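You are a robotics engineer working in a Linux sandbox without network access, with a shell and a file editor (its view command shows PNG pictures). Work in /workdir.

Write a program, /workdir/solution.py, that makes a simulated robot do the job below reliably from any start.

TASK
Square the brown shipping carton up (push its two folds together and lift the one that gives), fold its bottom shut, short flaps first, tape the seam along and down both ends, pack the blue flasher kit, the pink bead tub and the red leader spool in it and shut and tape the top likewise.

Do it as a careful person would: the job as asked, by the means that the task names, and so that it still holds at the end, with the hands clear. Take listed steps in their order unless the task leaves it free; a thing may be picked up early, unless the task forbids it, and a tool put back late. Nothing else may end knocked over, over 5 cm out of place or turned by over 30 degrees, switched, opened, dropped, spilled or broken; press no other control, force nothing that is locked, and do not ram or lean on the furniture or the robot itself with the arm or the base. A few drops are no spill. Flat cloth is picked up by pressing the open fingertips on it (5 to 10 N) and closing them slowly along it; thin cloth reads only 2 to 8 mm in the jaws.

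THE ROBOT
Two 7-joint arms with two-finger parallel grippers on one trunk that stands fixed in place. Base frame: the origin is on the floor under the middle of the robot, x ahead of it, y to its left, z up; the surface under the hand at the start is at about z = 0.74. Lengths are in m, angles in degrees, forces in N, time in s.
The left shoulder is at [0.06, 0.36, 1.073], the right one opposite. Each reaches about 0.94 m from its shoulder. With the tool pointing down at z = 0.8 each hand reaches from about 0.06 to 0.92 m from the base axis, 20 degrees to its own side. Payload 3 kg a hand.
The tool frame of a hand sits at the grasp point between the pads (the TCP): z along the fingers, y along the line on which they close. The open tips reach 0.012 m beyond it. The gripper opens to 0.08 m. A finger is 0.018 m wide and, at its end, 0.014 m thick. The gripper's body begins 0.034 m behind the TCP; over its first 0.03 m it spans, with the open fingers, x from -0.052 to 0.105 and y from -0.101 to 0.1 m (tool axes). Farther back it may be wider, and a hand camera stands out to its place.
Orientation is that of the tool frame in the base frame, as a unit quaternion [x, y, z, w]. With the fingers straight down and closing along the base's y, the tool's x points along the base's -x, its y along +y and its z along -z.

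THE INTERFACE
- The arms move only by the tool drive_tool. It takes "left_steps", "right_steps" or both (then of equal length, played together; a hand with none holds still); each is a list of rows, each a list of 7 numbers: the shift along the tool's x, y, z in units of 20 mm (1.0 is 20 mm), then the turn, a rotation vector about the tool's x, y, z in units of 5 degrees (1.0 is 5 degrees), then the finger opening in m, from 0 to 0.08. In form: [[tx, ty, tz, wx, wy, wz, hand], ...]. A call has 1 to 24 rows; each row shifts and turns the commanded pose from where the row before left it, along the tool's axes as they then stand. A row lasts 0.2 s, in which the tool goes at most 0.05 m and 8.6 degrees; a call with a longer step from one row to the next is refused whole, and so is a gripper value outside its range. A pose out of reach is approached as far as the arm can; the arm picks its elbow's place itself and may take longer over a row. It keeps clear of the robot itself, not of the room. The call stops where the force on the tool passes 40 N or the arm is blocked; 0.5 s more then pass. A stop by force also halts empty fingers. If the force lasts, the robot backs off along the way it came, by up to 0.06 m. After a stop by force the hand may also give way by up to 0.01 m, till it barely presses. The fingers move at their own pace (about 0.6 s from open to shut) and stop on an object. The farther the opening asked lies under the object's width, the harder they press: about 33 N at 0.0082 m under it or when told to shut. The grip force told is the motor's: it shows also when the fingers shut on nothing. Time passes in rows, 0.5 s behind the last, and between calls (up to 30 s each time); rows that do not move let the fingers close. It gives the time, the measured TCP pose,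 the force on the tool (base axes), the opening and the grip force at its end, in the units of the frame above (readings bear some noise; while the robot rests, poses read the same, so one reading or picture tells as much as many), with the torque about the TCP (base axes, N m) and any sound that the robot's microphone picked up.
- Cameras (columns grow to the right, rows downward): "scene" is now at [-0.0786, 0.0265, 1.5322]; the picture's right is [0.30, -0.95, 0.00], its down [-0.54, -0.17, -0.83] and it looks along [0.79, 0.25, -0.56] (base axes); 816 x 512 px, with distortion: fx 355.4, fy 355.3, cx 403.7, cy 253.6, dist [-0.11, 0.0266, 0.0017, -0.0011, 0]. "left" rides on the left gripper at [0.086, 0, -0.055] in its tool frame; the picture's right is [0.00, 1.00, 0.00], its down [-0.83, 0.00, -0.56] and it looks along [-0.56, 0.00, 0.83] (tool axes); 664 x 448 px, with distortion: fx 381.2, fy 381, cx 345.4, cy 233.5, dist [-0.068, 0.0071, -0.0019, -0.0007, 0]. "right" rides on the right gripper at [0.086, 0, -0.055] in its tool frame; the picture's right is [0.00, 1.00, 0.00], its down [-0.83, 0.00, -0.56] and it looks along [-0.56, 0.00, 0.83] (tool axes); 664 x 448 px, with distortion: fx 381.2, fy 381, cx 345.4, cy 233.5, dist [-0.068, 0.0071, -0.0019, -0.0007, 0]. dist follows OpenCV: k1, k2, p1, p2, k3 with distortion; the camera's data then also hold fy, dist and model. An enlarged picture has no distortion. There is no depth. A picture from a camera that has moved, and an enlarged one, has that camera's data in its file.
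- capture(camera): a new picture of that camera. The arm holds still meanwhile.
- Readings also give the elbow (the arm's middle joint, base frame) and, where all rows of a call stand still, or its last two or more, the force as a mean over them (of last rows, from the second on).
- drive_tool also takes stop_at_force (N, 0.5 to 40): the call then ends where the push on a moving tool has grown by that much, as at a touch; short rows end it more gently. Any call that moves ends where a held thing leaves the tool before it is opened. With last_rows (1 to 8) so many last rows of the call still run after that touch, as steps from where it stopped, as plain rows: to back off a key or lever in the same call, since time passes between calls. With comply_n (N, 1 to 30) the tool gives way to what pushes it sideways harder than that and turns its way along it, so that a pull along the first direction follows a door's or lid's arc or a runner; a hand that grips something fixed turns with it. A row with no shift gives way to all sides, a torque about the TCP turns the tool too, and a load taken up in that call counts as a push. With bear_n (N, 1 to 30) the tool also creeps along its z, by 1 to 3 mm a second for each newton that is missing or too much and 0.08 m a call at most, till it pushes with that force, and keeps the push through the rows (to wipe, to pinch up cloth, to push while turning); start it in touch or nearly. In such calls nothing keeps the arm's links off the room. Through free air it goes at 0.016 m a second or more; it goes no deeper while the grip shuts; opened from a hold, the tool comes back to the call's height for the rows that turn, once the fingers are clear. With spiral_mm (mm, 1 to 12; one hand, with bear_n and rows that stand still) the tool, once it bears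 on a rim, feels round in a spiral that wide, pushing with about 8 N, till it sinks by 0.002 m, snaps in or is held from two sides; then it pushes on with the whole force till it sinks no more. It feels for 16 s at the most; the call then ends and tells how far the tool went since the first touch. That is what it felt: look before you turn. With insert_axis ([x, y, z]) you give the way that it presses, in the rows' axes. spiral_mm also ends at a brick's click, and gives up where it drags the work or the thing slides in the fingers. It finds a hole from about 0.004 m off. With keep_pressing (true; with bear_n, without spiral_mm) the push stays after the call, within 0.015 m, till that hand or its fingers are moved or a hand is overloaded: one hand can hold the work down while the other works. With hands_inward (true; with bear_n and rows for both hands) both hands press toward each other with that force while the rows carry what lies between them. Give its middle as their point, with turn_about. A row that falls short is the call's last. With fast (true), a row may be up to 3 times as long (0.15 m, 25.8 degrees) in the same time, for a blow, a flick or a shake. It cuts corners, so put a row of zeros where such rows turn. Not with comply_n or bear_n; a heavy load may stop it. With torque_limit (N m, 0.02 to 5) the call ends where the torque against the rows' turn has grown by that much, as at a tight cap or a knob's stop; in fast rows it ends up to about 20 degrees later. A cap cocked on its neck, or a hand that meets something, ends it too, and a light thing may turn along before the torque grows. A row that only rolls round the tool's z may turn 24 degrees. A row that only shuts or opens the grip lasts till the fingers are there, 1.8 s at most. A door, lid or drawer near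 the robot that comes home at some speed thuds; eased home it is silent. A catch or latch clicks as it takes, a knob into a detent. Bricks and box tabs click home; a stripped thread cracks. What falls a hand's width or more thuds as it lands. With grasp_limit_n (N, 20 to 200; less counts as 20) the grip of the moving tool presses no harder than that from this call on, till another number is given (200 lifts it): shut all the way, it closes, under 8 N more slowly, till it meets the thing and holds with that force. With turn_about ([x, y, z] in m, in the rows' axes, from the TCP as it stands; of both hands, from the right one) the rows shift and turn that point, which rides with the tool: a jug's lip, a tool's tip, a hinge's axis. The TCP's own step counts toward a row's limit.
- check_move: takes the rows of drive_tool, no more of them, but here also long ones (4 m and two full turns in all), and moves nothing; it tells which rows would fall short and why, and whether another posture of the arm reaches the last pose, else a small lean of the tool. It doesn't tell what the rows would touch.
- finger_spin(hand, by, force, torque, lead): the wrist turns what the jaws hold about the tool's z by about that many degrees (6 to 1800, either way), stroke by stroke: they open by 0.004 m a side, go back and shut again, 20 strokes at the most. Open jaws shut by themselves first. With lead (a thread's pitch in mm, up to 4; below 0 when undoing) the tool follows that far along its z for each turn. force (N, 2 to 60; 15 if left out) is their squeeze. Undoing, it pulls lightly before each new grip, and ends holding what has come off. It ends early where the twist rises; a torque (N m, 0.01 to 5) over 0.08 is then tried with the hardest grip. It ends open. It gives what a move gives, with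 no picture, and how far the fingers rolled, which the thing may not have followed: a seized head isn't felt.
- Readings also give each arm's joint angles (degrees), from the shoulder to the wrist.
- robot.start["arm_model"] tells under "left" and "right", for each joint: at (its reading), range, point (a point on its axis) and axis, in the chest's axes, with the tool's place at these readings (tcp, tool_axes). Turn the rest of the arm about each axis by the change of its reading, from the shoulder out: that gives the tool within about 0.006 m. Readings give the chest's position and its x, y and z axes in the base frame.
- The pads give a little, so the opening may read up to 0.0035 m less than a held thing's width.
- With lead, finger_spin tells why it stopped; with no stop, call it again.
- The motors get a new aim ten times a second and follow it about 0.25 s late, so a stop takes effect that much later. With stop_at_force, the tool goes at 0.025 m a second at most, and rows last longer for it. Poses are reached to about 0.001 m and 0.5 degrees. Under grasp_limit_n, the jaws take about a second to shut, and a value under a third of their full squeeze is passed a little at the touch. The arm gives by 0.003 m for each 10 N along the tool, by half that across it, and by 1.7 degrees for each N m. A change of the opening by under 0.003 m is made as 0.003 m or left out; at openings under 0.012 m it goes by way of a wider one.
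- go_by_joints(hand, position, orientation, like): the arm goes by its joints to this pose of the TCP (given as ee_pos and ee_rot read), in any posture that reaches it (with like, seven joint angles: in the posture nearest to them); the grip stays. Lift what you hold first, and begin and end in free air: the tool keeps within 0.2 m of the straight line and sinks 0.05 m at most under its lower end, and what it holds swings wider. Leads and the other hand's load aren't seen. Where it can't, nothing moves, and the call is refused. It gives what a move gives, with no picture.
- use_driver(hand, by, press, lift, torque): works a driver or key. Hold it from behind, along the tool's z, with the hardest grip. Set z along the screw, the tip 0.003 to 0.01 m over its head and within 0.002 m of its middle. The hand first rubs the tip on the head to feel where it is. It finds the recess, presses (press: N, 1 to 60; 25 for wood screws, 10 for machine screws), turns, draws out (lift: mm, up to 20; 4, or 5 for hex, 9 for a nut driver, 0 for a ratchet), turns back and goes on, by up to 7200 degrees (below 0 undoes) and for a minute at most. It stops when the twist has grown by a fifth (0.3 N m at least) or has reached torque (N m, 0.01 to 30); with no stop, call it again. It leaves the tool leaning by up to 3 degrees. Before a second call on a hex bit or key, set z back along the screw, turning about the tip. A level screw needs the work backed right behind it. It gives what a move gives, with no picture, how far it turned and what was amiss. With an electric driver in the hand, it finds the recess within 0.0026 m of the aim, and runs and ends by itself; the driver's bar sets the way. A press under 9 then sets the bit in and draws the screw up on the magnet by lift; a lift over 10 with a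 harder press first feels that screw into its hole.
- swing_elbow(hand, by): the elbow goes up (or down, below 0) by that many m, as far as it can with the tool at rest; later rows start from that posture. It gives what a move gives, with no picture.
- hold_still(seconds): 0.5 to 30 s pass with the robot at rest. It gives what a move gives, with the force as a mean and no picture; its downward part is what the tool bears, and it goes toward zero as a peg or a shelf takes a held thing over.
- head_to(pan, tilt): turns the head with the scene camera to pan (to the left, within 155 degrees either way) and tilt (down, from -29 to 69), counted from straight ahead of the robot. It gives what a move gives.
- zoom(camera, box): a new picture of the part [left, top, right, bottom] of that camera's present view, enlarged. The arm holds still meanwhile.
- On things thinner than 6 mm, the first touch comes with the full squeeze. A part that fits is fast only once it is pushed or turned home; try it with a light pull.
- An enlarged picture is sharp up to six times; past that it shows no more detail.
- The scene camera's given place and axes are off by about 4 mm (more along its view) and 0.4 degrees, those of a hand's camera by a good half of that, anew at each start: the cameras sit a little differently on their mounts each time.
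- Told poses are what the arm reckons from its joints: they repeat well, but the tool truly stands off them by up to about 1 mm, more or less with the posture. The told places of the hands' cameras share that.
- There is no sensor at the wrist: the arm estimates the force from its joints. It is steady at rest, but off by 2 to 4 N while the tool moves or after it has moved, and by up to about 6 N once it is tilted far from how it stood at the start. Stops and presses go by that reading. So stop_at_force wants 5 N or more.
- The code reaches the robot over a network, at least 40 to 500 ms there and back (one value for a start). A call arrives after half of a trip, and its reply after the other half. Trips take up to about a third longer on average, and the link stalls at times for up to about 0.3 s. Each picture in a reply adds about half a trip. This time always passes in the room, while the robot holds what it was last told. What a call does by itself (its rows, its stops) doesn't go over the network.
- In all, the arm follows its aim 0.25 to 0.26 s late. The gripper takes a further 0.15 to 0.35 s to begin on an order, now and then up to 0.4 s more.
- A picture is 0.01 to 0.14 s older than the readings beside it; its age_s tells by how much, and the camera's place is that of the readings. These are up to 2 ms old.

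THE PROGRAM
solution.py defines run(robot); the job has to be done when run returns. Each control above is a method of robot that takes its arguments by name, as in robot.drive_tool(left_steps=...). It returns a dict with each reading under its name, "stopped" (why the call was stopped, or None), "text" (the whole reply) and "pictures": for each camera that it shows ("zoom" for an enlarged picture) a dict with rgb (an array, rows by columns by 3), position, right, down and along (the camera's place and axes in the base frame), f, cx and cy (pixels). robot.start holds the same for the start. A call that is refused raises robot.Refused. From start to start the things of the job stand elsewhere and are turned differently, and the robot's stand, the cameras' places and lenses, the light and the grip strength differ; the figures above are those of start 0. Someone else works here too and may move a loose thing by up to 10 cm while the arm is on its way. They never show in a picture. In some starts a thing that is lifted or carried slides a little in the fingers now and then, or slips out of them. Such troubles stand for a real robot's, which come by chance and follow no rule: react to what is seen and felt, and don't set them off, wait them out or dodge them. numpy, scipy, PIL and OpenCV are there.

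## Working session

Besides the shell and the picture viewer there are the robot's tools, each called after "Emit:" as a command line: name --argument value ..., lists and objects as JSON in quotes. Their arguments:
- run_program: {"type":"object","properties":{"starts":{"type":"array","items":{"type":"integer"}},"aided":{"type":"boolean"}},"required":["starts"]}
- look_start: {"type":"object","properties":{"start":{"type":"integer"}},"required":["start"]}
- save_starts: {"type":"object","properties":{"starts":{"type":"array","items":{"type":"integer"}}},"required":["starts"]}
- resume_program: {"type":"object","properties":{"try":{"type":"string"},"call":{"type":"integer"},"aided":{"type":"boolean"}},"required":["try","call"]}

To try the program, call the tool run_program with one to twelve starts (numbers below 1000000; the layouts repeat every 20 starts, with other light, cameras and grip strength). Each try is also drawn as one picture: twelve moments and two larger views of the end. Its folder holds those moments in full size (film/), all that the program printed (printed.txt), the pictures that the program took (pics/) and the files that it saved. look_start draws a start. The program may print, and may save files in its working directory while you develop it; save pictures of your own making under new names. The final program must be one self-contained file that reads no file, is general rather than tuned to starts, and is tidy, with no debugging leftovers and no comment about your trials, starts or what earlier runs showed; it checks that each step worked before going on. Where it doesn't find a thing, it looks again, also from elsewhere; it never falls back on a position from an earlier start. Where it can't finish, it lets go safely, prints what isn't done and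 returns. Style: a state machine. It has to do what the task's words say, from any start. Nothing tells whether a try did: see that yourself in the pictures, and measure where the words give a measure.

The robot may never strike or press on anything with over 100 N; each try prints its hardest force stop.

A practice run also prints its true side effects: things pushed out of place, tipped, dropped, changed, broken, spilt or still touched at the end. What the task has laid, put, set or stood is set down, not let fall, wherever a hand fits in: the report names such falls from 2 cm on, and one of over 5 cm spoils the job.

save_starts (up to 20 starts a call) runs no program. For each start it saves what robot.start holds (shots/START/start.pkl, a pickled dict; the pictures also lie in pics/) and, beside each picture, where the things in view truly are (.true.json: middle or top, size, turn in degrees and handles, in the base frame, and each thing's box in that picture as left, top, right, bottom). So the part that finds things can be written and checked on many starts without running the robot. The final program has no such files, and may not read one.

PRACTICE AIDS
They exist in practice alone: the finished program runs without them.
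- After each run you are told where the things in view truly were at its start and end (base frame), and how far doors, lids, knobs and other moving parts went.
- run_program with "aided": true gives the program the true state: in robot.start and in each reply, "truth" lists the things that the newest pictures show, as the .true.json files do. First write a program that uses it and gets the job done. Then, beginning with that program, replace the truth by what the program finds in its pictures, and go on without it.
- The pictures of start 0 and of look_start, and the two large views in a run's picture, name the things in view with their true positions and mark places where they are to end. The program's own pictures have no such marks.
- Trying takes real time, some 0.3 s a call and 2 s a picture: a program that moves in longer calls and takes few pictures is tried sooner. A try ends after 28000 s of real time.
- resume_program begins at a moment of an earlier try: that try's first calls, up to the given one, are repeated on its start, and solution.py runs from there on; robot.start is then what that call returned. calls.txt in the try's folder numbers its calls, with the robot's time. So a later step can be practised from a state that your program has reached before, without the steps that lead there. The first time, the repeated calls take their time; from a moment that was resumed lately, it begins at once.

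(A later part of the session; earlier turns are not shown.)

View /tmp/a.png

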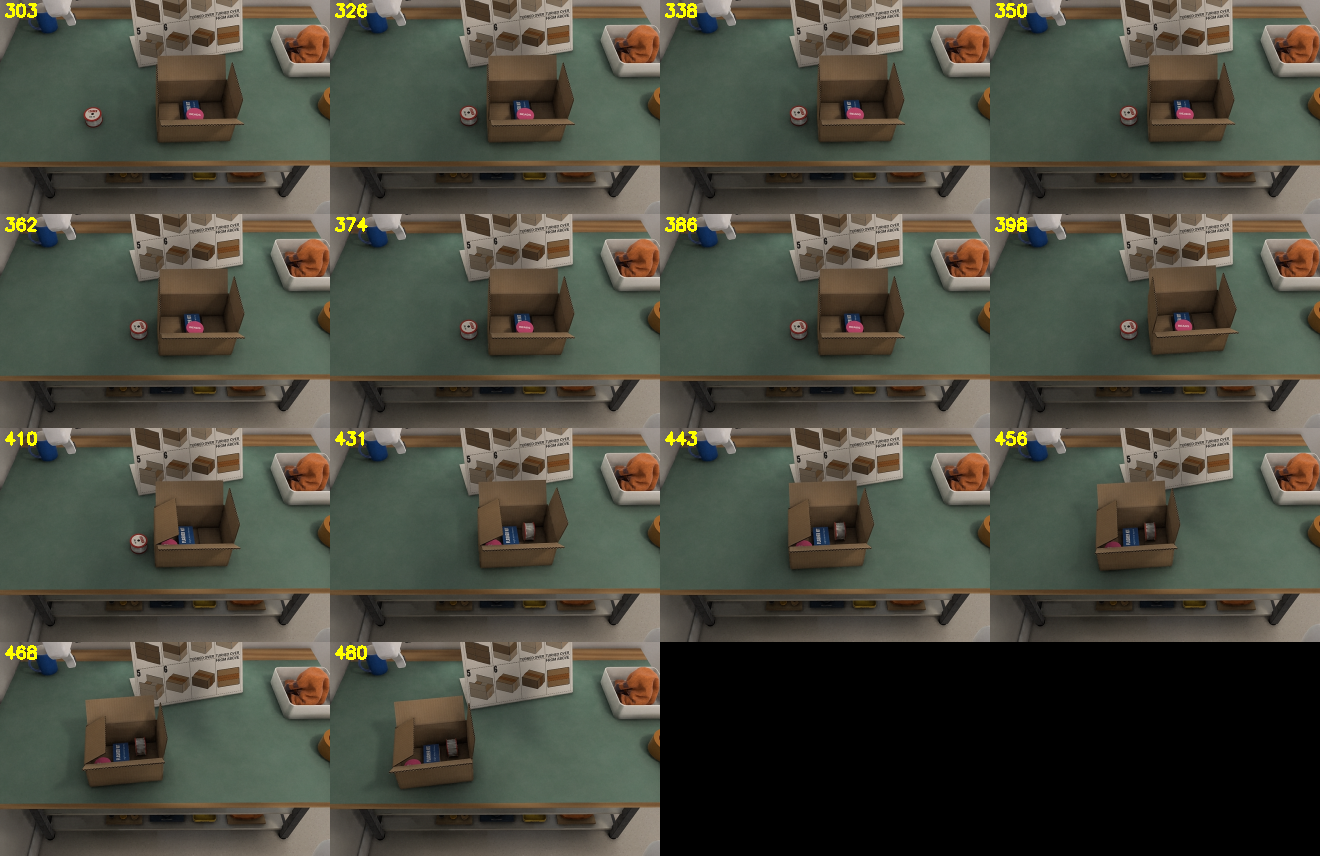

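```bash
cd /workdir; ls; wc -l src/*; cat src/a_motion.py
```

```text
dev
lg.sh
mk.sh
pics
runs
shots
solution.py
src
src_gen_backup
start0
  272 src/a_motion.py
  404 src/b_vision.py
  384 src/c_skills.py
  310 src/d_job.py
  110 src/x_dev.py
   10 src/y_exp.py
 1490 total
"""Erect a shipping carton, tape its bottom, pack three things in it and tape its top."""
import copy
import itertools
import math
import re
from collections import Counter
from contextlib import suppress
from dataclasses import dataclass
from functools import partial

import cv2
import numpy as np
from scipy.spatial.transform import Rotation as Rot

X, Y, Z = np.eye(3)
HANDS = ("left", "right")
SIDE = {"left": 1, "right": -1}
SHOULDER = {"left": np.array([0.06, 0.36, 0.0]), "right": np.array([0.06, -0.36, 0.0])}
DOWN = np.diag([-1.0, 1.0, -1.0])
TABLE = 0.74
CLEAR = TABLE + 0.32  # a hand at this height is over everything on the table

# The carton: half sizes to the middle of the board, and to its outside.
HALF_L, HALF_W, BOARD = 0.1117, 0.0767, 0.0035
INNER_L, INNER_W = 0.11, 0.075
OUT_L, OUT_W = HALF_L + BOARD / 2, HALF_W + BOARD / 2
WALL, FLAP = 0.103, 0.075
HINGE = {"bottom": 0.1775, "top": 0.1048}  # height of the upper long flaps' creases, by the side that is up
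SLOT = 0.003                               # a flap is this much narrower than its wall at each end
SHORT_DROP = 0.004                         # the short flaps' creases lie this much lower

# The tape gun, in its own frame (x to the nose, z along the roller).
GUN_HEIGHT = 0.029
GUN_GRIP = np.array([-0.04, -0.0175, 0.0])
GUN_ROLLER = np.array([0.1415, -0.0505, 0.0])
ROLLER_RADIUS = 0.012
TAPE_DOWN = 0.06                           # how far the tape goes down each end


class Trouble(Exception):
    """A step did not go as planned; it can be tried again."""


class Stuck(Exception):
    """The job cannot be finished."""


# ---------------------------------------------------------------- geometry

def sin(deg):
    return math.sin(math.radians(deg))


def cos(deg):
    return math.cos(math.radians(deg))


def unit(v):
    return np.asarray(v, float) / np.linalg.norm(v)


def rot(axis, deg):
    return Rot.from_rotvec(unit(axis) * deg, degrees=True).as_matrix()


def heading(deg):
    return np.array([cos(deg), sin(deg), 0.0])


def azimuth(v):
    return math.degrees(math.atan2(v[1], v[0]))


def wrap(deg, period=360):
    return (deg + period / 2) % period - period / 2


def spot(x, y):
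    return np.array([x, y, TABLE])


def tool(z, x):
    """Tool axes with the fingers along z and the camera as nearly toward x as can be."""
    z = unit(z)
    y = unit(np.cross(z, x))
    return np.column_stack([np.cross(y, z), y, z])


def leaning(toward, deg):
    """Straight down, tipped by deg toward a level direction."""
    return -Z * cos(deg) + toward * sin(deg)


def tip_on(R, point, normal, opening=0.0):
    """TCP at which the fingertips just touch a plane, their middle over the given point of it."""
    reach = 0.009 * abs(R[:, 0] @ normal) + (opening / 2 + 0.014) * abs(R[:, 1] @ normal)
    return point + normal * reach - 0.012 * R[:, 2]


def lean_and_roll(hand, p, R):
    """A tool pose as lean from the vertical and roll, the roll within the wrist's range."""
    axis = np.cross(-Z, R[:, 2])
    size = np.linalg.norm(axis)
    lean = axis * (math.degrees(math.atan2(size, -R[2, 2])) / size if size > 1e-9 else 0)
    roll = azimuth(Rot.from_rotvec(-lean, degrees=True).as_matrix() @ R @ -X)
    middle = azimuth(p - 0.2 * R[:, 2] - SHOULDER[hand]) - 45 * SIDE[hand]
    return np.array([lean[0], lean[1], middle + wrap(roll - middle)])


def from_lean_and_roll(a):
    return Rot.from_rotvec([a[0], a[1], 0], degrees=True).as_matrix() @ rot(Z, a[2]) @ DOWN


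@dataclass
class Place:
    """Where a thing is: a point on the table and a level direction u; w is square to u, away from the robot."""
    at: np.ndarray
    u: np.ndarray

    @property
    def w(self):
        return np.cross(self.u, Z)

    def __call__(self, u=0.0, w=0.0, z=0.0):
        return self.at + u * self.u + w * self.w + z * Z

    def shifted(self, w):
        return Place(self(0, w), self.u)

    def near(self, other, distance, angle):
        return np.linalg.norm(self.at - other.at) < distance and self.u @ other.u > cos(angle)

    def toward(self, end, share):
        """That share of the way to another place."""
        return Place(self.at + (end.at - self.at) * share, rot(Z, wrap(azimuth(end.u) - azimuth(self.u)) * share) @ self.u)


# ---------------------------------------------------------------- arms

class Arms:
    """Moves the hands through waypoints (position, axes[, opening]) and keeps the latest readings."""

    def __init__(self, robot):
        self.robot = robot
        self.reading = robot.start
        self.sounds = []
        self.opening = dict.fromkeys(HANDS, 0.08)
        self.aim = {h: self.pose(h) for h in HANDS}

    def call(self, name, **arguments):
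        try:
            reply = getattr(self.robot, name)(**arguments)
        except self.robot.Refused as refusal:
            raise Trouble(f"{name} was refused: {refusal}") from None
        if "left_ee_pos" in reply:
            self.reading = reply
        for line in reply["text"].split("\n"):
            if line.startswith("heard:"):
                self.sounds += [s.strip() for s in line[6:].split(",")]
        return reply

    def pose(self, hand):
        return np.array(self.reading[hand + "_ee_pos"], float), Rot.from_quat(self.reading[hand + "_ee_rot"]).as_matrix()

    def force(self, hand):
        return np.array(self.reading[hand + "_force"], float)

    def width(self, hand):
        return float(self.reading[hand + "_gripper_width"])

    def holds(self, hand):
        return self.opening[hand] == 0 and self.width(hand) > 0.012

    def wait(self, seconds):
        self.call("hold_still", seconds=seconds)

    def plan(self, paths, step, turn):
        """The hands' poses row by row; they pass their k-th waypoints together."""
        poses = {h: [(*self.aim[h], self.opening[h])] for h in paths}
        for k in range(max(map(len, paths.values()))):
            legs, count = {}, 1
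            for h, path in paths.items():
                p0, R0, opening = poses[h][-1]
                p1, R1, opening = (*path[min(k, len(path) - 1)], opening)[:3]
                a0, a1 = lean_and_roll(h, p0, R0), lean_and_roll(h, p1, R1)
                way = Rot.from_matrix([from_lean_and_roll(a) for a in np.linspace(a0, a1, 9)])
                sweep = 8 * math.degrees((way[:-1].inv() * way[1:]).magnitude().max())
                count = max(count, math.ceil(np.linalg.norm(p1 - p0) / step), math.ceil(sweep / turn))
                legs[h] = np.r_[p0, a0], np.r_[p1, a1], opening
            for h, (start, end, opening) in legs.items():
                poses[h] += [(v[:3], from_lean_and_roll(v[3:]), opening) for v in np.linspace(start, end, count + 1)[1:]]
        return {h: p[1:] for h, p in poses.items()}

    def rows(self, hand, poses):
        return [np.r_[R.T @ (q - p) / 0.02, Rot.from_matrix(R.T @ S).as_rotvec(degrees=True) / 5, opening].tolist()
                for (p, R, *_), (q, S, opening) in zip([self.aim[hand], *poses], poses)]

    def reaches(self, hand, path):
        rows = self.rows(hand, self.plan({hand: path}, 0.15, 30)[hand])
        return "fall short" not in self.call("check_move", **{hand + "_steps": rows[:24]})["text"]

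    def go(self, left=None, right=None, step=0.04, turn=7.0, **options):
        """Drive along the paths. Tells whether a touch that was asked for ended it; any other stop is trouble."""
        paths = {h: p if isinstance(p, list) else [p] for h, p in zip(HANDS, (left, right)) if p is not None}
        poses = self.plan(paths, step, turn)
        while any(poses.values()):
            reply = self.call("drive_tool", **{h + "_steps": self.rows(h, p[:24]) for h, p in poses.items()}, **options)
            short = dict(re.findall(r"(left|right) hand out of reach.*?row (\d+)", reply["text"]))
            count = min(map(int, short.values()), default=24)
            for h, p in poses.items():
                *self.aim[h], self.opening[h] = p[:count][-1]
                del p[:count]
            if reply["stopped"]:
                self.aim = {h: self.pose(h) for h in HANDS}
                if "as was asked" in reply["stopped"]:
                    return True
                raise Trouble(reply["stopped"])
            wanted = {h: self.aim[h] for h in short}
            self.aim.update({h: self.pose(h) for h in short})
            for h, (p, R) in wanted.items():
                if np.linalg.norm(p - self.aim[h][0]) > 0.008 or Rot.from_matrix(R.T @ self.aim[h][1]).magnitude() > 0.025:
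                    raise Trouble(f"the {h} hand does not reach")
        return False

    def move(self, hand, path, **options):
        return self.go(**{hand: path}, **options)

    def both(self, pose, values, **options):
        """Both hands along pose(side, value), side being 1 for the left hand and -1 for the right."""
        return self.go(**{h: [pose(SIDE[h], v) for v in values] for h in HANDS}, **options)

    def shifted(self, hand, by):
        return self.aim[hand][0] + by, self.aim[hand][1]

    def grip(self, hand, opening, **options):
        self.move(hand, (*self.aim[hand], opening), **options)

    def rise(self, hands=HANDS):
        """Lift the open hands over everything on the table, with the arms neither stretched out nor folded up."""
        def lifted(hand):
            p, R = self.aim[hand]
            wrist = (p - 0.2 * R[:, 2] - SHOULDER[hand]) * [1, 1, 0]
            return p + max(0, CLEAR - p[2]) * Z + np.clip(np.linalg.norm(wrist), 0.33, 0.7) * unit(wrist) - wrist, R, 0.08

        if any(self.aim[h][0][2] < CLEAR - 0.005 or self.opening[h] < 0.08 for h in hands):
            with suppress(Trouble):
                self.go(**{h: lifted(h) for h in hands})

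    def raise_elbow(self, hand):
        """Swing the elbow as high as it goes, with the hand at rest."""
        for _ in range(10):
            before = self.reading[hand + "_elbow"]
            if reason := self.call("swing_elbow", hand=hand, by=0.2)["stopped"]:
                self.aim = {h: self.pose(h) for h in HANDS}
                raise Trouble(reason)
            if math.dist(before, self.reading[hand + "_elbow"]) < 0.004:
                break

    def go_by_joints(self, hand, p, R, like=None):
        """Go to a pose in free air and arrive with joint angles like those given, or else with the elbow up."""
        if np.allclose(np.c_[p, R], np.column_stack(self.pose(hand)), atol=0.02):
            return
        bearing = -SIDE[hand] * azimuth(p - SHOULDER[hand])
        like = like or [bearing, -15, 0, 125, 0, 70, bearing + SIDE[hand] * lean_and_roll(hand, p, R)[2]]
        reply = self.call("go_by_joints", hand=hand, position=p.tolist(), orientation=Rot.from_matrix(R).as_quat().tolist(),
                          like=[float(v) for v in like])
        self.aim[hand] = self.pose(hand)
        if reply["stopped"]:
            self.aim = {h: self.pose(h) for h in HANDS}
            raise Trouble(reply["stopped"])
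```

```bash
cd /workdir; cat src/b_vision.py
```

```text
# ---------------------------------------------------------------- seeing

# Colours as (log red/green, log blue/green, tolerance), counted from the colour of the table's mat.
MAT = ((0.0, 0.0, 0.14),)
BOARD_BROWN = ((0.43, -0.22, 0.2),)
TAPE_ORANGE = ((0.63, -0.58, 0.25),)
RED = ((1.15, 0.0, 0.35), (0.75, 0.0, 0.2))
BLUE = ((-0.2, 0.55, 0.3), (0.02, 0.38, 0.14))
PINK = ((1.05, 0.48, 0.25), (0.66, 0.3, 0.17))
WHITE = ((0.22, 0.08, 0.11),)

CAMERAS = ("left", "right", "scene")
PLAY = {"left": np.repeat([0.0017, 0.003], 3), "right": np.repeat([0.0017, 0.003], 3), "scene": np.repeat([0.004, 0.007], 3)}  # m, rad


class View:
    """A picture without distortion, as colours, and the camera that took it."""

    def __init__(self, camera, picture, shrink=1):
        self.camera = camera
        self.position = np.array(picture["position"], float)
        self.axes = np.array([picture[k] for k in ("right", "down", "along")], float)
        self.focal = np.array([picture["f"], picture.get("fy", picture["f"])])
        self.centre = np.array([picture["cx"], picture["cy"]])
        K = np.array([[self.focal[0], 0, self.centre[0]], [0, self.focal[1], self.centre[1]], [0, 0, 1]])
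        rgb = cv2.undistort(np.ascontiguousarray(picture["rgb"]), K, np.array(picture.get("dist", [0] * 5), float))
        rgb = cv2.resize(rgb, None, fx=1 / shrink, fy=1 / shrink, interpolation=cv2.INTER_AREA)
        self.focal, self.centre = self.focal / shrink, (self.centre + 0.5) / shrink - 0.5
        light = np.log(cv2.GaussianBlur(rgb.astype(np.float32), (0, 0), 0.6) + 4)
        chroma = light[..., [0, 2]] - light[..., [1]]
        green = (chroma.sum(-1) < -0.2) & (chroma[..., 0] < 0.1)
        self.chroma = chroma - (np.median(chroma[green], 0) if green.mean() > 0.01 else -0.17)
        self.tint = np.linalg.norm(self.chroma, axis=-1).astype(np.float32)
        self.size = np.array(rgb.shape[1::-1])
        self.maps = {}

    def remounted(self, error):
        """The same picture from a camera that is shifted and turned by error, in its own axes."""
        view = copy.copy(self)
        view.position, view.axes = self.position - error[:3] @ self.axes, Rot.from_rotvec(error[3:]).as_matrix() @ self.axes
        return view

    def shows(self, colours):
        """For each pixel, from 0 to 1, how well it has one of the colours."""
        if colours not in self.maps:
            off = np.min([np.linalg.norm(self.chroma - c[:2], axis=-1) / c[2] for c in colours], 0)
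            self.maps[colours] = np.clip(2.5 - 2 * off, 0, 1).astype(np.float32)
        return self.maps[colours]

    def local(self, points):
        return (points - self.position) @ self.axes.T

    def pixel(self, local):
        return local[..., :2] / np.maximum(local[..., 2:], 0.005) * self.focal + self.centre

    def project(self, points):
        return self.pixel(self.local(points))


def sample(image, pixels, outside=0.0):
    """An image's values at a two-dimensional array of pixels."""
    return cv2.remap(image, pixels.astype(np.float32), None, cv2.INTER_LINEAR, borderValue=outside)


def block(corner, *edges):
    return corner + np.array(list(itertools.product((0, 1), repeat=3))) @ np.array(edges)


def drum(centre, radius, axis):
    """The rims of a cylinder from centre to centre + axis."""
    across = unit(np.cross(axis, [1, 2, 3]))
    turns = np.arange(24)[:, None] * math.pi / 12
    rim = centre + 1.005 * radius * (np.cos(turns) * across + np.sin(turns) * np.cross(unit(axis), across))
    return np.vstack([rim, rim + axis])


def carton_solids(stance, skew, near, far, left, right):
    """Walls and flaps; the angles are those of the flaps on the upper end, or on the near end if the carton lies."""
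    across = INNER_W * np.array([-cos(skew), sin(skew), 0])
    corners = [INNER_L * X - across, -INNER_L * X - across, -INNER_L * X + across, INNER_L * X + across]
    solids = []
    for k, angle in enumerate((far, right, near, left)):
        along = corners[(k + 1) % 4] - corners[k]
        gap, crease = SLOT * unit(along), WALL / 2 - (SHORT_DROP if k % 2 else 0)
        out = np.array([-along[1], along[0], 0]) / np.linalg.norm(along)
        solids.append(block(corners[k] - crease * Z, along, 2 * crease * Z, BOARD * out))
        for end, fold in ((Z, angle), (-Z, 90 if stance == "top" else 0)):
            normal = out * cos(fold) + end * sin(fold)
            solids.append(block(corners[k] + gap + crease * end + BOARD / 2 * (out - normal), along - 2 * gap,
                                FLAP * (end * cos(fold) - out * sin(fold)), BOARD * normal))
    if stance in HINGE:
        return [s + (WALL / 2 + (FLAP - 0.001 if stance == "bottom" else 0)) * Z for s in solids]
    return [(s + across)[:, [0, 2, 1]] + BOARD * Z for s in solids]


def gun_solids():
    """The roll and the handle."""
    section = [(-0.0165 + y * a, 0.028 + z * b) for y in (-1, 1) for z in (-1, 1) for a, b in ((0.011, 0.013), (0.007, 0.017))]
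    return [drum(np.array([0.036, 0.01, 0.0045]), 0.0535, 0.0485 * Z), np.array([(x, y, z) for x in (-0.151, -0.025) for y, z in section])]


@dataclass(frozen=True)
class Model:
    """A thing in one of its stances. solids(*form) are convex bodies in its own frame; form is a list of angles."""
    stance: str
    solids: object
    colours: tuple
    height: float
    radius: float
    headings: tuple = (0,)
    forms: tuple = ((),)
    marks: tuple = ()   # the colours that tell it from things of its shape
    width: float = 0.0  # between the fingers

    def bodies(self, pose):
        """The solids in the room, for a pose (x, y, heading, *form)."""
        R = np.array([[cos(pose[2]), sin(pose[2]), 0], [-sin(pose[2]), cos(pose[2]), 0], Z])
        return [s @ R + spot(*pose[:2]) for s in self.solids(*pose[3:])]


@dataclass
class Sighting:
    """A model laid over the pictures; fit is the share of its outline that agrees with them."""
    model: Model
    pose: np.ndarray
    fit: float

    @property
    def place(self):
        return Place(spot(*self.pose[:2]), heading(self.pose[2]))

    @property
    def skew(self):
        return self.pose[3]

    @property
    def long_flaps(self):
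        return self.pose[4:6]

    @property
    def short_flaps(self):
        return self.pose[6:8]


def outline(view, bodies):
    """The bodies' projected hulls, as indices into their stacked corners, and the pixels that they cover."""
    local = view.local(np.vstack(bodies))
    pixels, first = view.pixel(local).astype(np.float32), np.cumsum([0, *map(len, bodies)])
    hulls = [a + cv2.convexHull(pixels[a:b], returnPoints=False)[:, 0] for a, b in zip(first, first[1:]) if local[a:b, 2].min() > 0.005]
    mask = np.zeros(view.size[::-1], np.uint8)
    for hull in hulls:
        cv2.fillConvexPoly(mask, (pixels[hull] * 16).astype(np.int32), 1, shift=4)
    return hulls, mask


def climb(model, views, pose, rounds):
    """Change the pose while that makes the model cover more of its colours and less of anything else."""
    gains = [view.shows(model.colours) * 1.3 - view.shows(MAT) * 0.7 - 0.3 for view in views]

    def cover(p):
        bodies = model.bodies(p)
        masks = [outline(view, bodies)[1] for view in views]
        return sum(cv2.mean(gain, mask)[0] * cv2.countNonZero(mask) for gain, mask in zip(gains, masks))

    pose = np.array(pose, float)
    best, stride = cover(pose), np.array([model.radius / 4, model.radius / 4, 12, *[24] * (len(pose) - 3)])
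    for _ in range(rounds):
        for k in [*range(len(pose))] * 2:
            for way in (1, -1):
                while (score := cover(trial := pose + way * stride * (np.arange(len(pose)) == k))) > best + 0.002 * abs(best):
                    pose, best = trial, score
        stride /= 2
    return pose, best


def edge_points(model, view, pose, reach):
    """Points of the model's outline as pairs of corners with a share, and how far out of it the picture's edge lies."""
    bodies = model.bodies(pose)
    corners = np.vstack(bodies)
    hulls, mask = outline(view, bodies)
    pixels = view.project(corners)
    found = [(i, j, (k + 0.5) / count) for hull in hulls for i, j in zip(hull, np.roll(hull, -1))
             for count in [min(60, round(np.linalg.norm(pixels[j] - pixels[i]) / 5 + 0.2))] for k in range(count)]
    if not found:
        return None
    i, j, share = map(np.array, zip(*found))
    at = view.project(corners[i] + share[:, None] * (corners[j] - corners[i]))
    normal = (pixels[j] - pixels[i])[:, ::-1] * [1, -1]
    normal /= np.linalg.norm(normal, axis=1)[:, None]
    free = sample(mask, at[:, None] + np.array([[2.5], [4]]) * normal[:, None], 1).max(1) == 0

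    def across(image, offsets):
        return sample(image, at[:, None] + offsets[..., None] * normal[:, None])

    offsets = np.arange(-reach - 3, reach + 4.0)
    mat, own = across(view.shows(MAT), offsets), across(view.shows(model.colours), offsets)
    rise = (mat[:, 4:-2] - mat[:, 2:-4]) * mat[:, 6:] * np.maximum(own[:, :-6], own[:, 1:-5])
    rough = offsets[3:-3][np.argmax(rise * (1 - 0.3 * np.abs(offsets[3:-3]) / reach), 1)]
    tint = across(view.tint, rough[:, None] + np.arange(-3.75, 2, 0.5))
    inside = np.maximum(tint[:, :3].mean(1, keepdims=True), 0.25)
    offset = rough - 4 + 0.5 * np.clip(2.5 * tint / inside - 0.85, 0, 1).sum(1)
    telling = free & (np.minimum(mat + own, 1)[:, [0, -1]].min(1) > 0.4)
    return [v[telling] for v in (i, j, share, normal, offset, rise.max(1) > 0.25)]


def refine(model, views, pose, play=0.5):
    """Move the model's outline onto the pictures' edges, granting the cameras that share of their mounts' play.

    Tells the pose, the share of the outline that agrees with the pictures, and the errors of the mounts.
    """
    n = len(pose)
    nudge = np.array([1e-4, 1e-4, *[0.1] * (n - 2)])
    spread = np.concatenate([[0.05, 0.05, 20], [10] * (n - 3), *(play * PLAY[c] for c in CAMERAS)])
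    state, agree = np.zeros(len(spread)), []
    for reach in (12, 8, 6, 4, 4):
        now = pose + state[:n]
        corners = [np.vstack(model.bodies(p)) for p in (now, *(now + np.diag(nudge)))]
        H, g, agree = np.diag(spread ** -2.0), -state / spread ** 2, []
        for view in views:
            mount = n + 6 * CAMERAS.index(view.camera) + np.arange(6)
            view = view.remounted(state[mount])
            if not (points := edge_points(model, view, now, reach)):
                continue
            i, j, share, normal, offset, seen = points
            q, *nudged = [view.local(v[i] + share[:, None] * (v[j] - v[i])) for v in corners]
            moves = [(v - q) / d for v, d in zip(nudged, nudge)] + [0 * q + a for a in np.eye(3)] + [np.cross(a, q) for a in np.eye(3)]
            slope = normal * view.focal / q[:, 2:]
            slope = np.column_stack([slope, -(slope * q[:, :2]).sum(1) / q[:, 2]])
            J = np.zeros((len(q), len(state)))
            J[:, :n], J[:, mount] = np.split(np.einsum("kpa,pa->pk", np.array(moves), slope), [n], 1)
            weight = seen / (1 + (3 * offset / reach) ** 2) / 2.5 ** 2
            H += J.T @ (weight[:, None] * J)
            g += J.T @ (weight * offset)
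            agree += list(seen & (np.abs(offset) < 2.5))
        state += np.linalg.solve(H, g)
    return pose + state[:n], sum(agree) / (len(agree) + 5), dict(zip(CAMERAS, state[n:].reshape(3, 6)))


def plan_view(views, colours, z):
    """Over the table's grid, at a height: in how many of the views each point has the colours, and in how many it lies."""
    pixels = [view.project(GRID + z * Z) for view in views]
    return (sum(sample(view.shows(colours), p) for view, p in zip(views, pixels)),
            sum(((p > 0) & (p < view.size - 1)).all(-1) for view, p in zip(views, pixels)))


def bare_table(views):
    return plan_view(views, MAT, 0)[0] > 0.5


def likely_spots(model, views, count):
    """Where the views show a patch of the model's colours with mat around it, the likeliest first."""
    shown, seen = plan_view(views, model.marks or model.colours, model.height * 0.6)
    patch = shown / np.maximum(seen, 1) if model.marks else (shown / len(views)) ** 3
    size = model.radius / CELL
    score = cv2.GaussianBlur(patch, (0, 0), 0.5 * size) * cv2.GaussianBlur(1.0 * bare_table(views), (0, 0), 1.5 * size) ** 2
    peaks = (score == cv2.dilate(score, np.ones((7, 7)))) & (score > 0.003)
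    return GRID[peaks][np.argsort(-score[peaks])[:count], :2]


def coverage(view, bodies, colours):
    """The share of the bodies' picture that has the colours."""
    return cv2.mean(view.shows(colours), outline(view, bodies)[1])[0]


def sight(model, views, pose):
    """The model fitted from a first guess."""
    pose, fit, _ = refine(model, views, climb(model, views, pose, 4)[0])
    marked = max(coverage(view, model.bodies(pose), model.marks or model.colours) for view in views)
    return Sighting(model, pose, fit * min(1, marked / 0.1))


def search(models, views):
    """The best fit of any of a thing's models anywhere on the table, or None."""
    found = []
    for model in models:
        for at in likely_spots(model, views, 8 if model.marks else 1):
            for form in model.forms:
                start = max((climb(model, views, [*at, h, *form], 1) for h in model.headings), key=lambda climbed: climbed[1])[0]
                found.append(sight(model, views, start))
    enough = max([GOOD_FIT, *(seen.fit - 0.06 for seen in found)])
    return max((seen for seen in found if seen.fit > enough), key=lambda seen: climb(seen.model, views, seen.pose, 0)[1], default=None)


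def table_corner(views):
    """The x at which the table begins, and the y at which it ends on the right."""
    bare, xs, ys = bare_table(views), GRID[:, 0, 0], GRID[0, :, 1]
    front = xs[np.argmax(np.convolve(bare[:, np.abs(ys + 0.1) < 0.3].mean(1) > 0.5, np.ones(4))[3:] == 4)]
    return front, ys[np.argmax(bare[np.abs(xs - front - 0.14) < 0.11].mean(0) > 0.3)]


def tape_gaps(views, box, hinge):
    """The length without tape on the left wall, along the seam and on the right wall: tape is more orange than the board beside it."""
    top, depths = hinge + BOARD / 2, np.arange(0.008, 0.04, 0.002)
    gaps = []
    for normal, line in ((box.u, [box(OUT_L, 0, top - d) for d in depths]), (Z, [box(u, 0, top) for u in np.arange(-0.106, 0.107, 0.002)]),
                         (-box.u, [box(-OUT_L, 0, top - d) for d in depths])):
        view = max(views, key=lambda v: normal @ unit(v.position - line[len(line) // 2]))
        points = np.array(line) + np.array([-0.008, 0.008, -0.05, 0.05])[:, None, None] * box.w
        orange = sample((view.chroma @ [1, -1]).astype(np.float32), view.project(points))
        gaps.append(0.002 * np.sum(orange[:2].min(0) < np.median(orange[2:]) + 0.25))
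    return gaps


def within(place, length, width):
    """The grid's cells in a rectangle: a range along u, and one along w."""
    u, w = (GRID - place.at) @ place.u, (GRID - place.at) @ place.w
    return (length[0] < u) & (u < length[1]) & (width[0] < w) & (w < width[1])


def shows_inside(view, box, marks):
    """Whether a view from above has the marks in the open carton."""
    return plan_view([view], marks, 0.04)[0][within(box, (-INNER_L, INNER_L), (-INNER_W, INNER_W))].sum() * CELL ** 2 > 3e-4


GOOD_FIT = 0.62
CELL = 0.005
GRID = np.stack(np.meshgrid(np.arange(0.15, 1.0, CELL), np.arange(-0.85, 0.6, CELL), TABLE, indexing="ij"), -1)[:, :, 0]

CARDBOARD = BOARD_BROWN + TAPE_ORANGE
FLAP_FORMS = ((90, 0, 0, 0, 0), (90, 0, 0, 65, 65), (90, 50, 50, 88, 88), (90, 90, 90, 90, 90))
CARTON = {
    "lying": Model("lying", lambda skew: carton_solids("lying", np.clip(skew, 2, 150), 0, 0, 0, 0), CARDBOARD, 0.05, 0.15,
                   (70, 110), ((2,), (90,))),
    "bottom": Model("bottom", partial(carton_solids, "bottom"), CARDBOARD, 0.18, 0.12, (40, 90), FLAP_FORMS),
    "side": Model("side", lambda: carton_solids("side", 90, 90, 90, 90, 90), CARDBOARD, 0.15, 0.12, (90,)),
    "top": Model("top", partial(carton_solids, "top"), CARDBOARD, 0.11, 0.12, (40, 90), (*FLAP_FORMS, (90, -50, -50, 0, 0))),
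}
GUN = Model("flat", gun_solids, TAPE_ORANGE + RED, 0.05, 0.06, tuple(range(0, 360, 30)), marks=TAPE_ORANGE, width=0.022)


def brick_models(length, width, height, marks):
    return [Model(stance, lambda w=w, h=h: [block(np.array([-length, -w, 0]) / 2, length * X, w * Y, h * Z)], marks + WHITE, h, 0.04,
                  (0, 45, 90, 135), marks=marks, width=w) for stance, w, h in (("flat", width, height), ("on edge", height, width))]


def drum_models(radius, height, marks):
    model = partial(Model, colours=marks + WHITE, radius=radius, marks=marks, width=2 * radius)
    return [model("upright", lambda: [drum(np.zeros(3), radius, height * Z)], height=height),
            model("rolling", lambda: [drum(np.array([-height / 2, 0, radius]), radius, height * X)], height=2 * radius,
                  headings=(0, 45, 90, 135))]


ITEMS = {
    "blue flasher kit": brick_models(0.12, 0.05, 0.03, BLUE),
    "pink bead tub": drum_models(0.0255, 0.034, PINK),
    "red leader spool": drum_models(0.028, 0.032, RED),
}


class Eyes:
    """Takes the pictures, allowing for how the cameras truly sit on their mounts."""

    def __init__(self, arms):
        self.arms = arms
        self.mounts = dict.fromkeys(CAMERAS, np.zeros(6))
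        self.middle = spot(0.5, -0.08)
        self.views, self.reading = [], None
        arms.call("head_to", pan=0, tilt=50)
        self.overview = self.capture("scene")

    def capture(self, camera, shrink=1):
        """A new view; one from close by is shrunk, for the models are not true to a fraction of a millimetre."""
        return View(camera, self.arms.call("capture", camera=camera)["pictures"][camera], shrink).remounted(self.mounts[camera])

    def zoom(self, at, radius):
        """The scene camera's picture of that much around a point."""
        whole = self.overview
        half = whole.size * min(0.5, radius * whole.focal[0] / whole.local(at)[2] / whole.size[0])
        corner = np.clip(whole.project(at) - half, 0, whole.size - 2 * half)
        reply = self.arms.call("zoom", camera="scene", box=np.r_[corner, corner + 2 * half].astype(int).tolist())
        return View("scene", reply["pictures"]["zoom"]).remounted(self.mounts["scene"])

    def stand_back(self, hand, aside=0.0):
        """Take the hand high up on its own side of the work, with its camera on it."""
        out = SIDE[hand] * Y
        self.arms.go_by_joints(hand, self.middle + aside * Y + 0.29 * out + 0.41 * Z, tool(leaning(-out, 10), out))

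    def look(self, aside=0.0):
        """The work as all three cameras see it."""
        if aside or self.reading is not self.arms.reading:
            self.arms.rise()
            for hand in sorted(HANDS, key=lambda h: -SIDE[h] * aside):
                self.stand_back(hand, aside)
            centre = spot(self.middle[0] + 0.04, -0.04 + aside) + 0.04 * Z
            self.views = [self.capture("left"), self.capture("right"), self.zoom(centre, 0.5 + abs(aside))]
            self.reading = None if aside else self.arms.reading
        return self.views

    def find(self, name, models):
        """Look for a thing, if need be also from further to the left and to the right."""
        for aside in (0.0, 0.15, -0.15):
            if seen := search(models, self.look(aside)):
                return seen
        raise Stuck(f"the {name} is nowhere to be seen")

    def calibrate(self, seen, earlier):
        """Find the errors of the mounts from a thing that all cameras see, in the earlier views too if it lay there then."""
        _, fit, errors = refine(seen.model, earlier + self.views, seen.pose, 1.0)
        if fit < 0.9:
            _, _, errors = refine(seen.model, self.views, seen.pose, 1.0)
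        self.mounts = errors
        self.views = [view.remounted(errors[view.camera]) for view in self.views]
```

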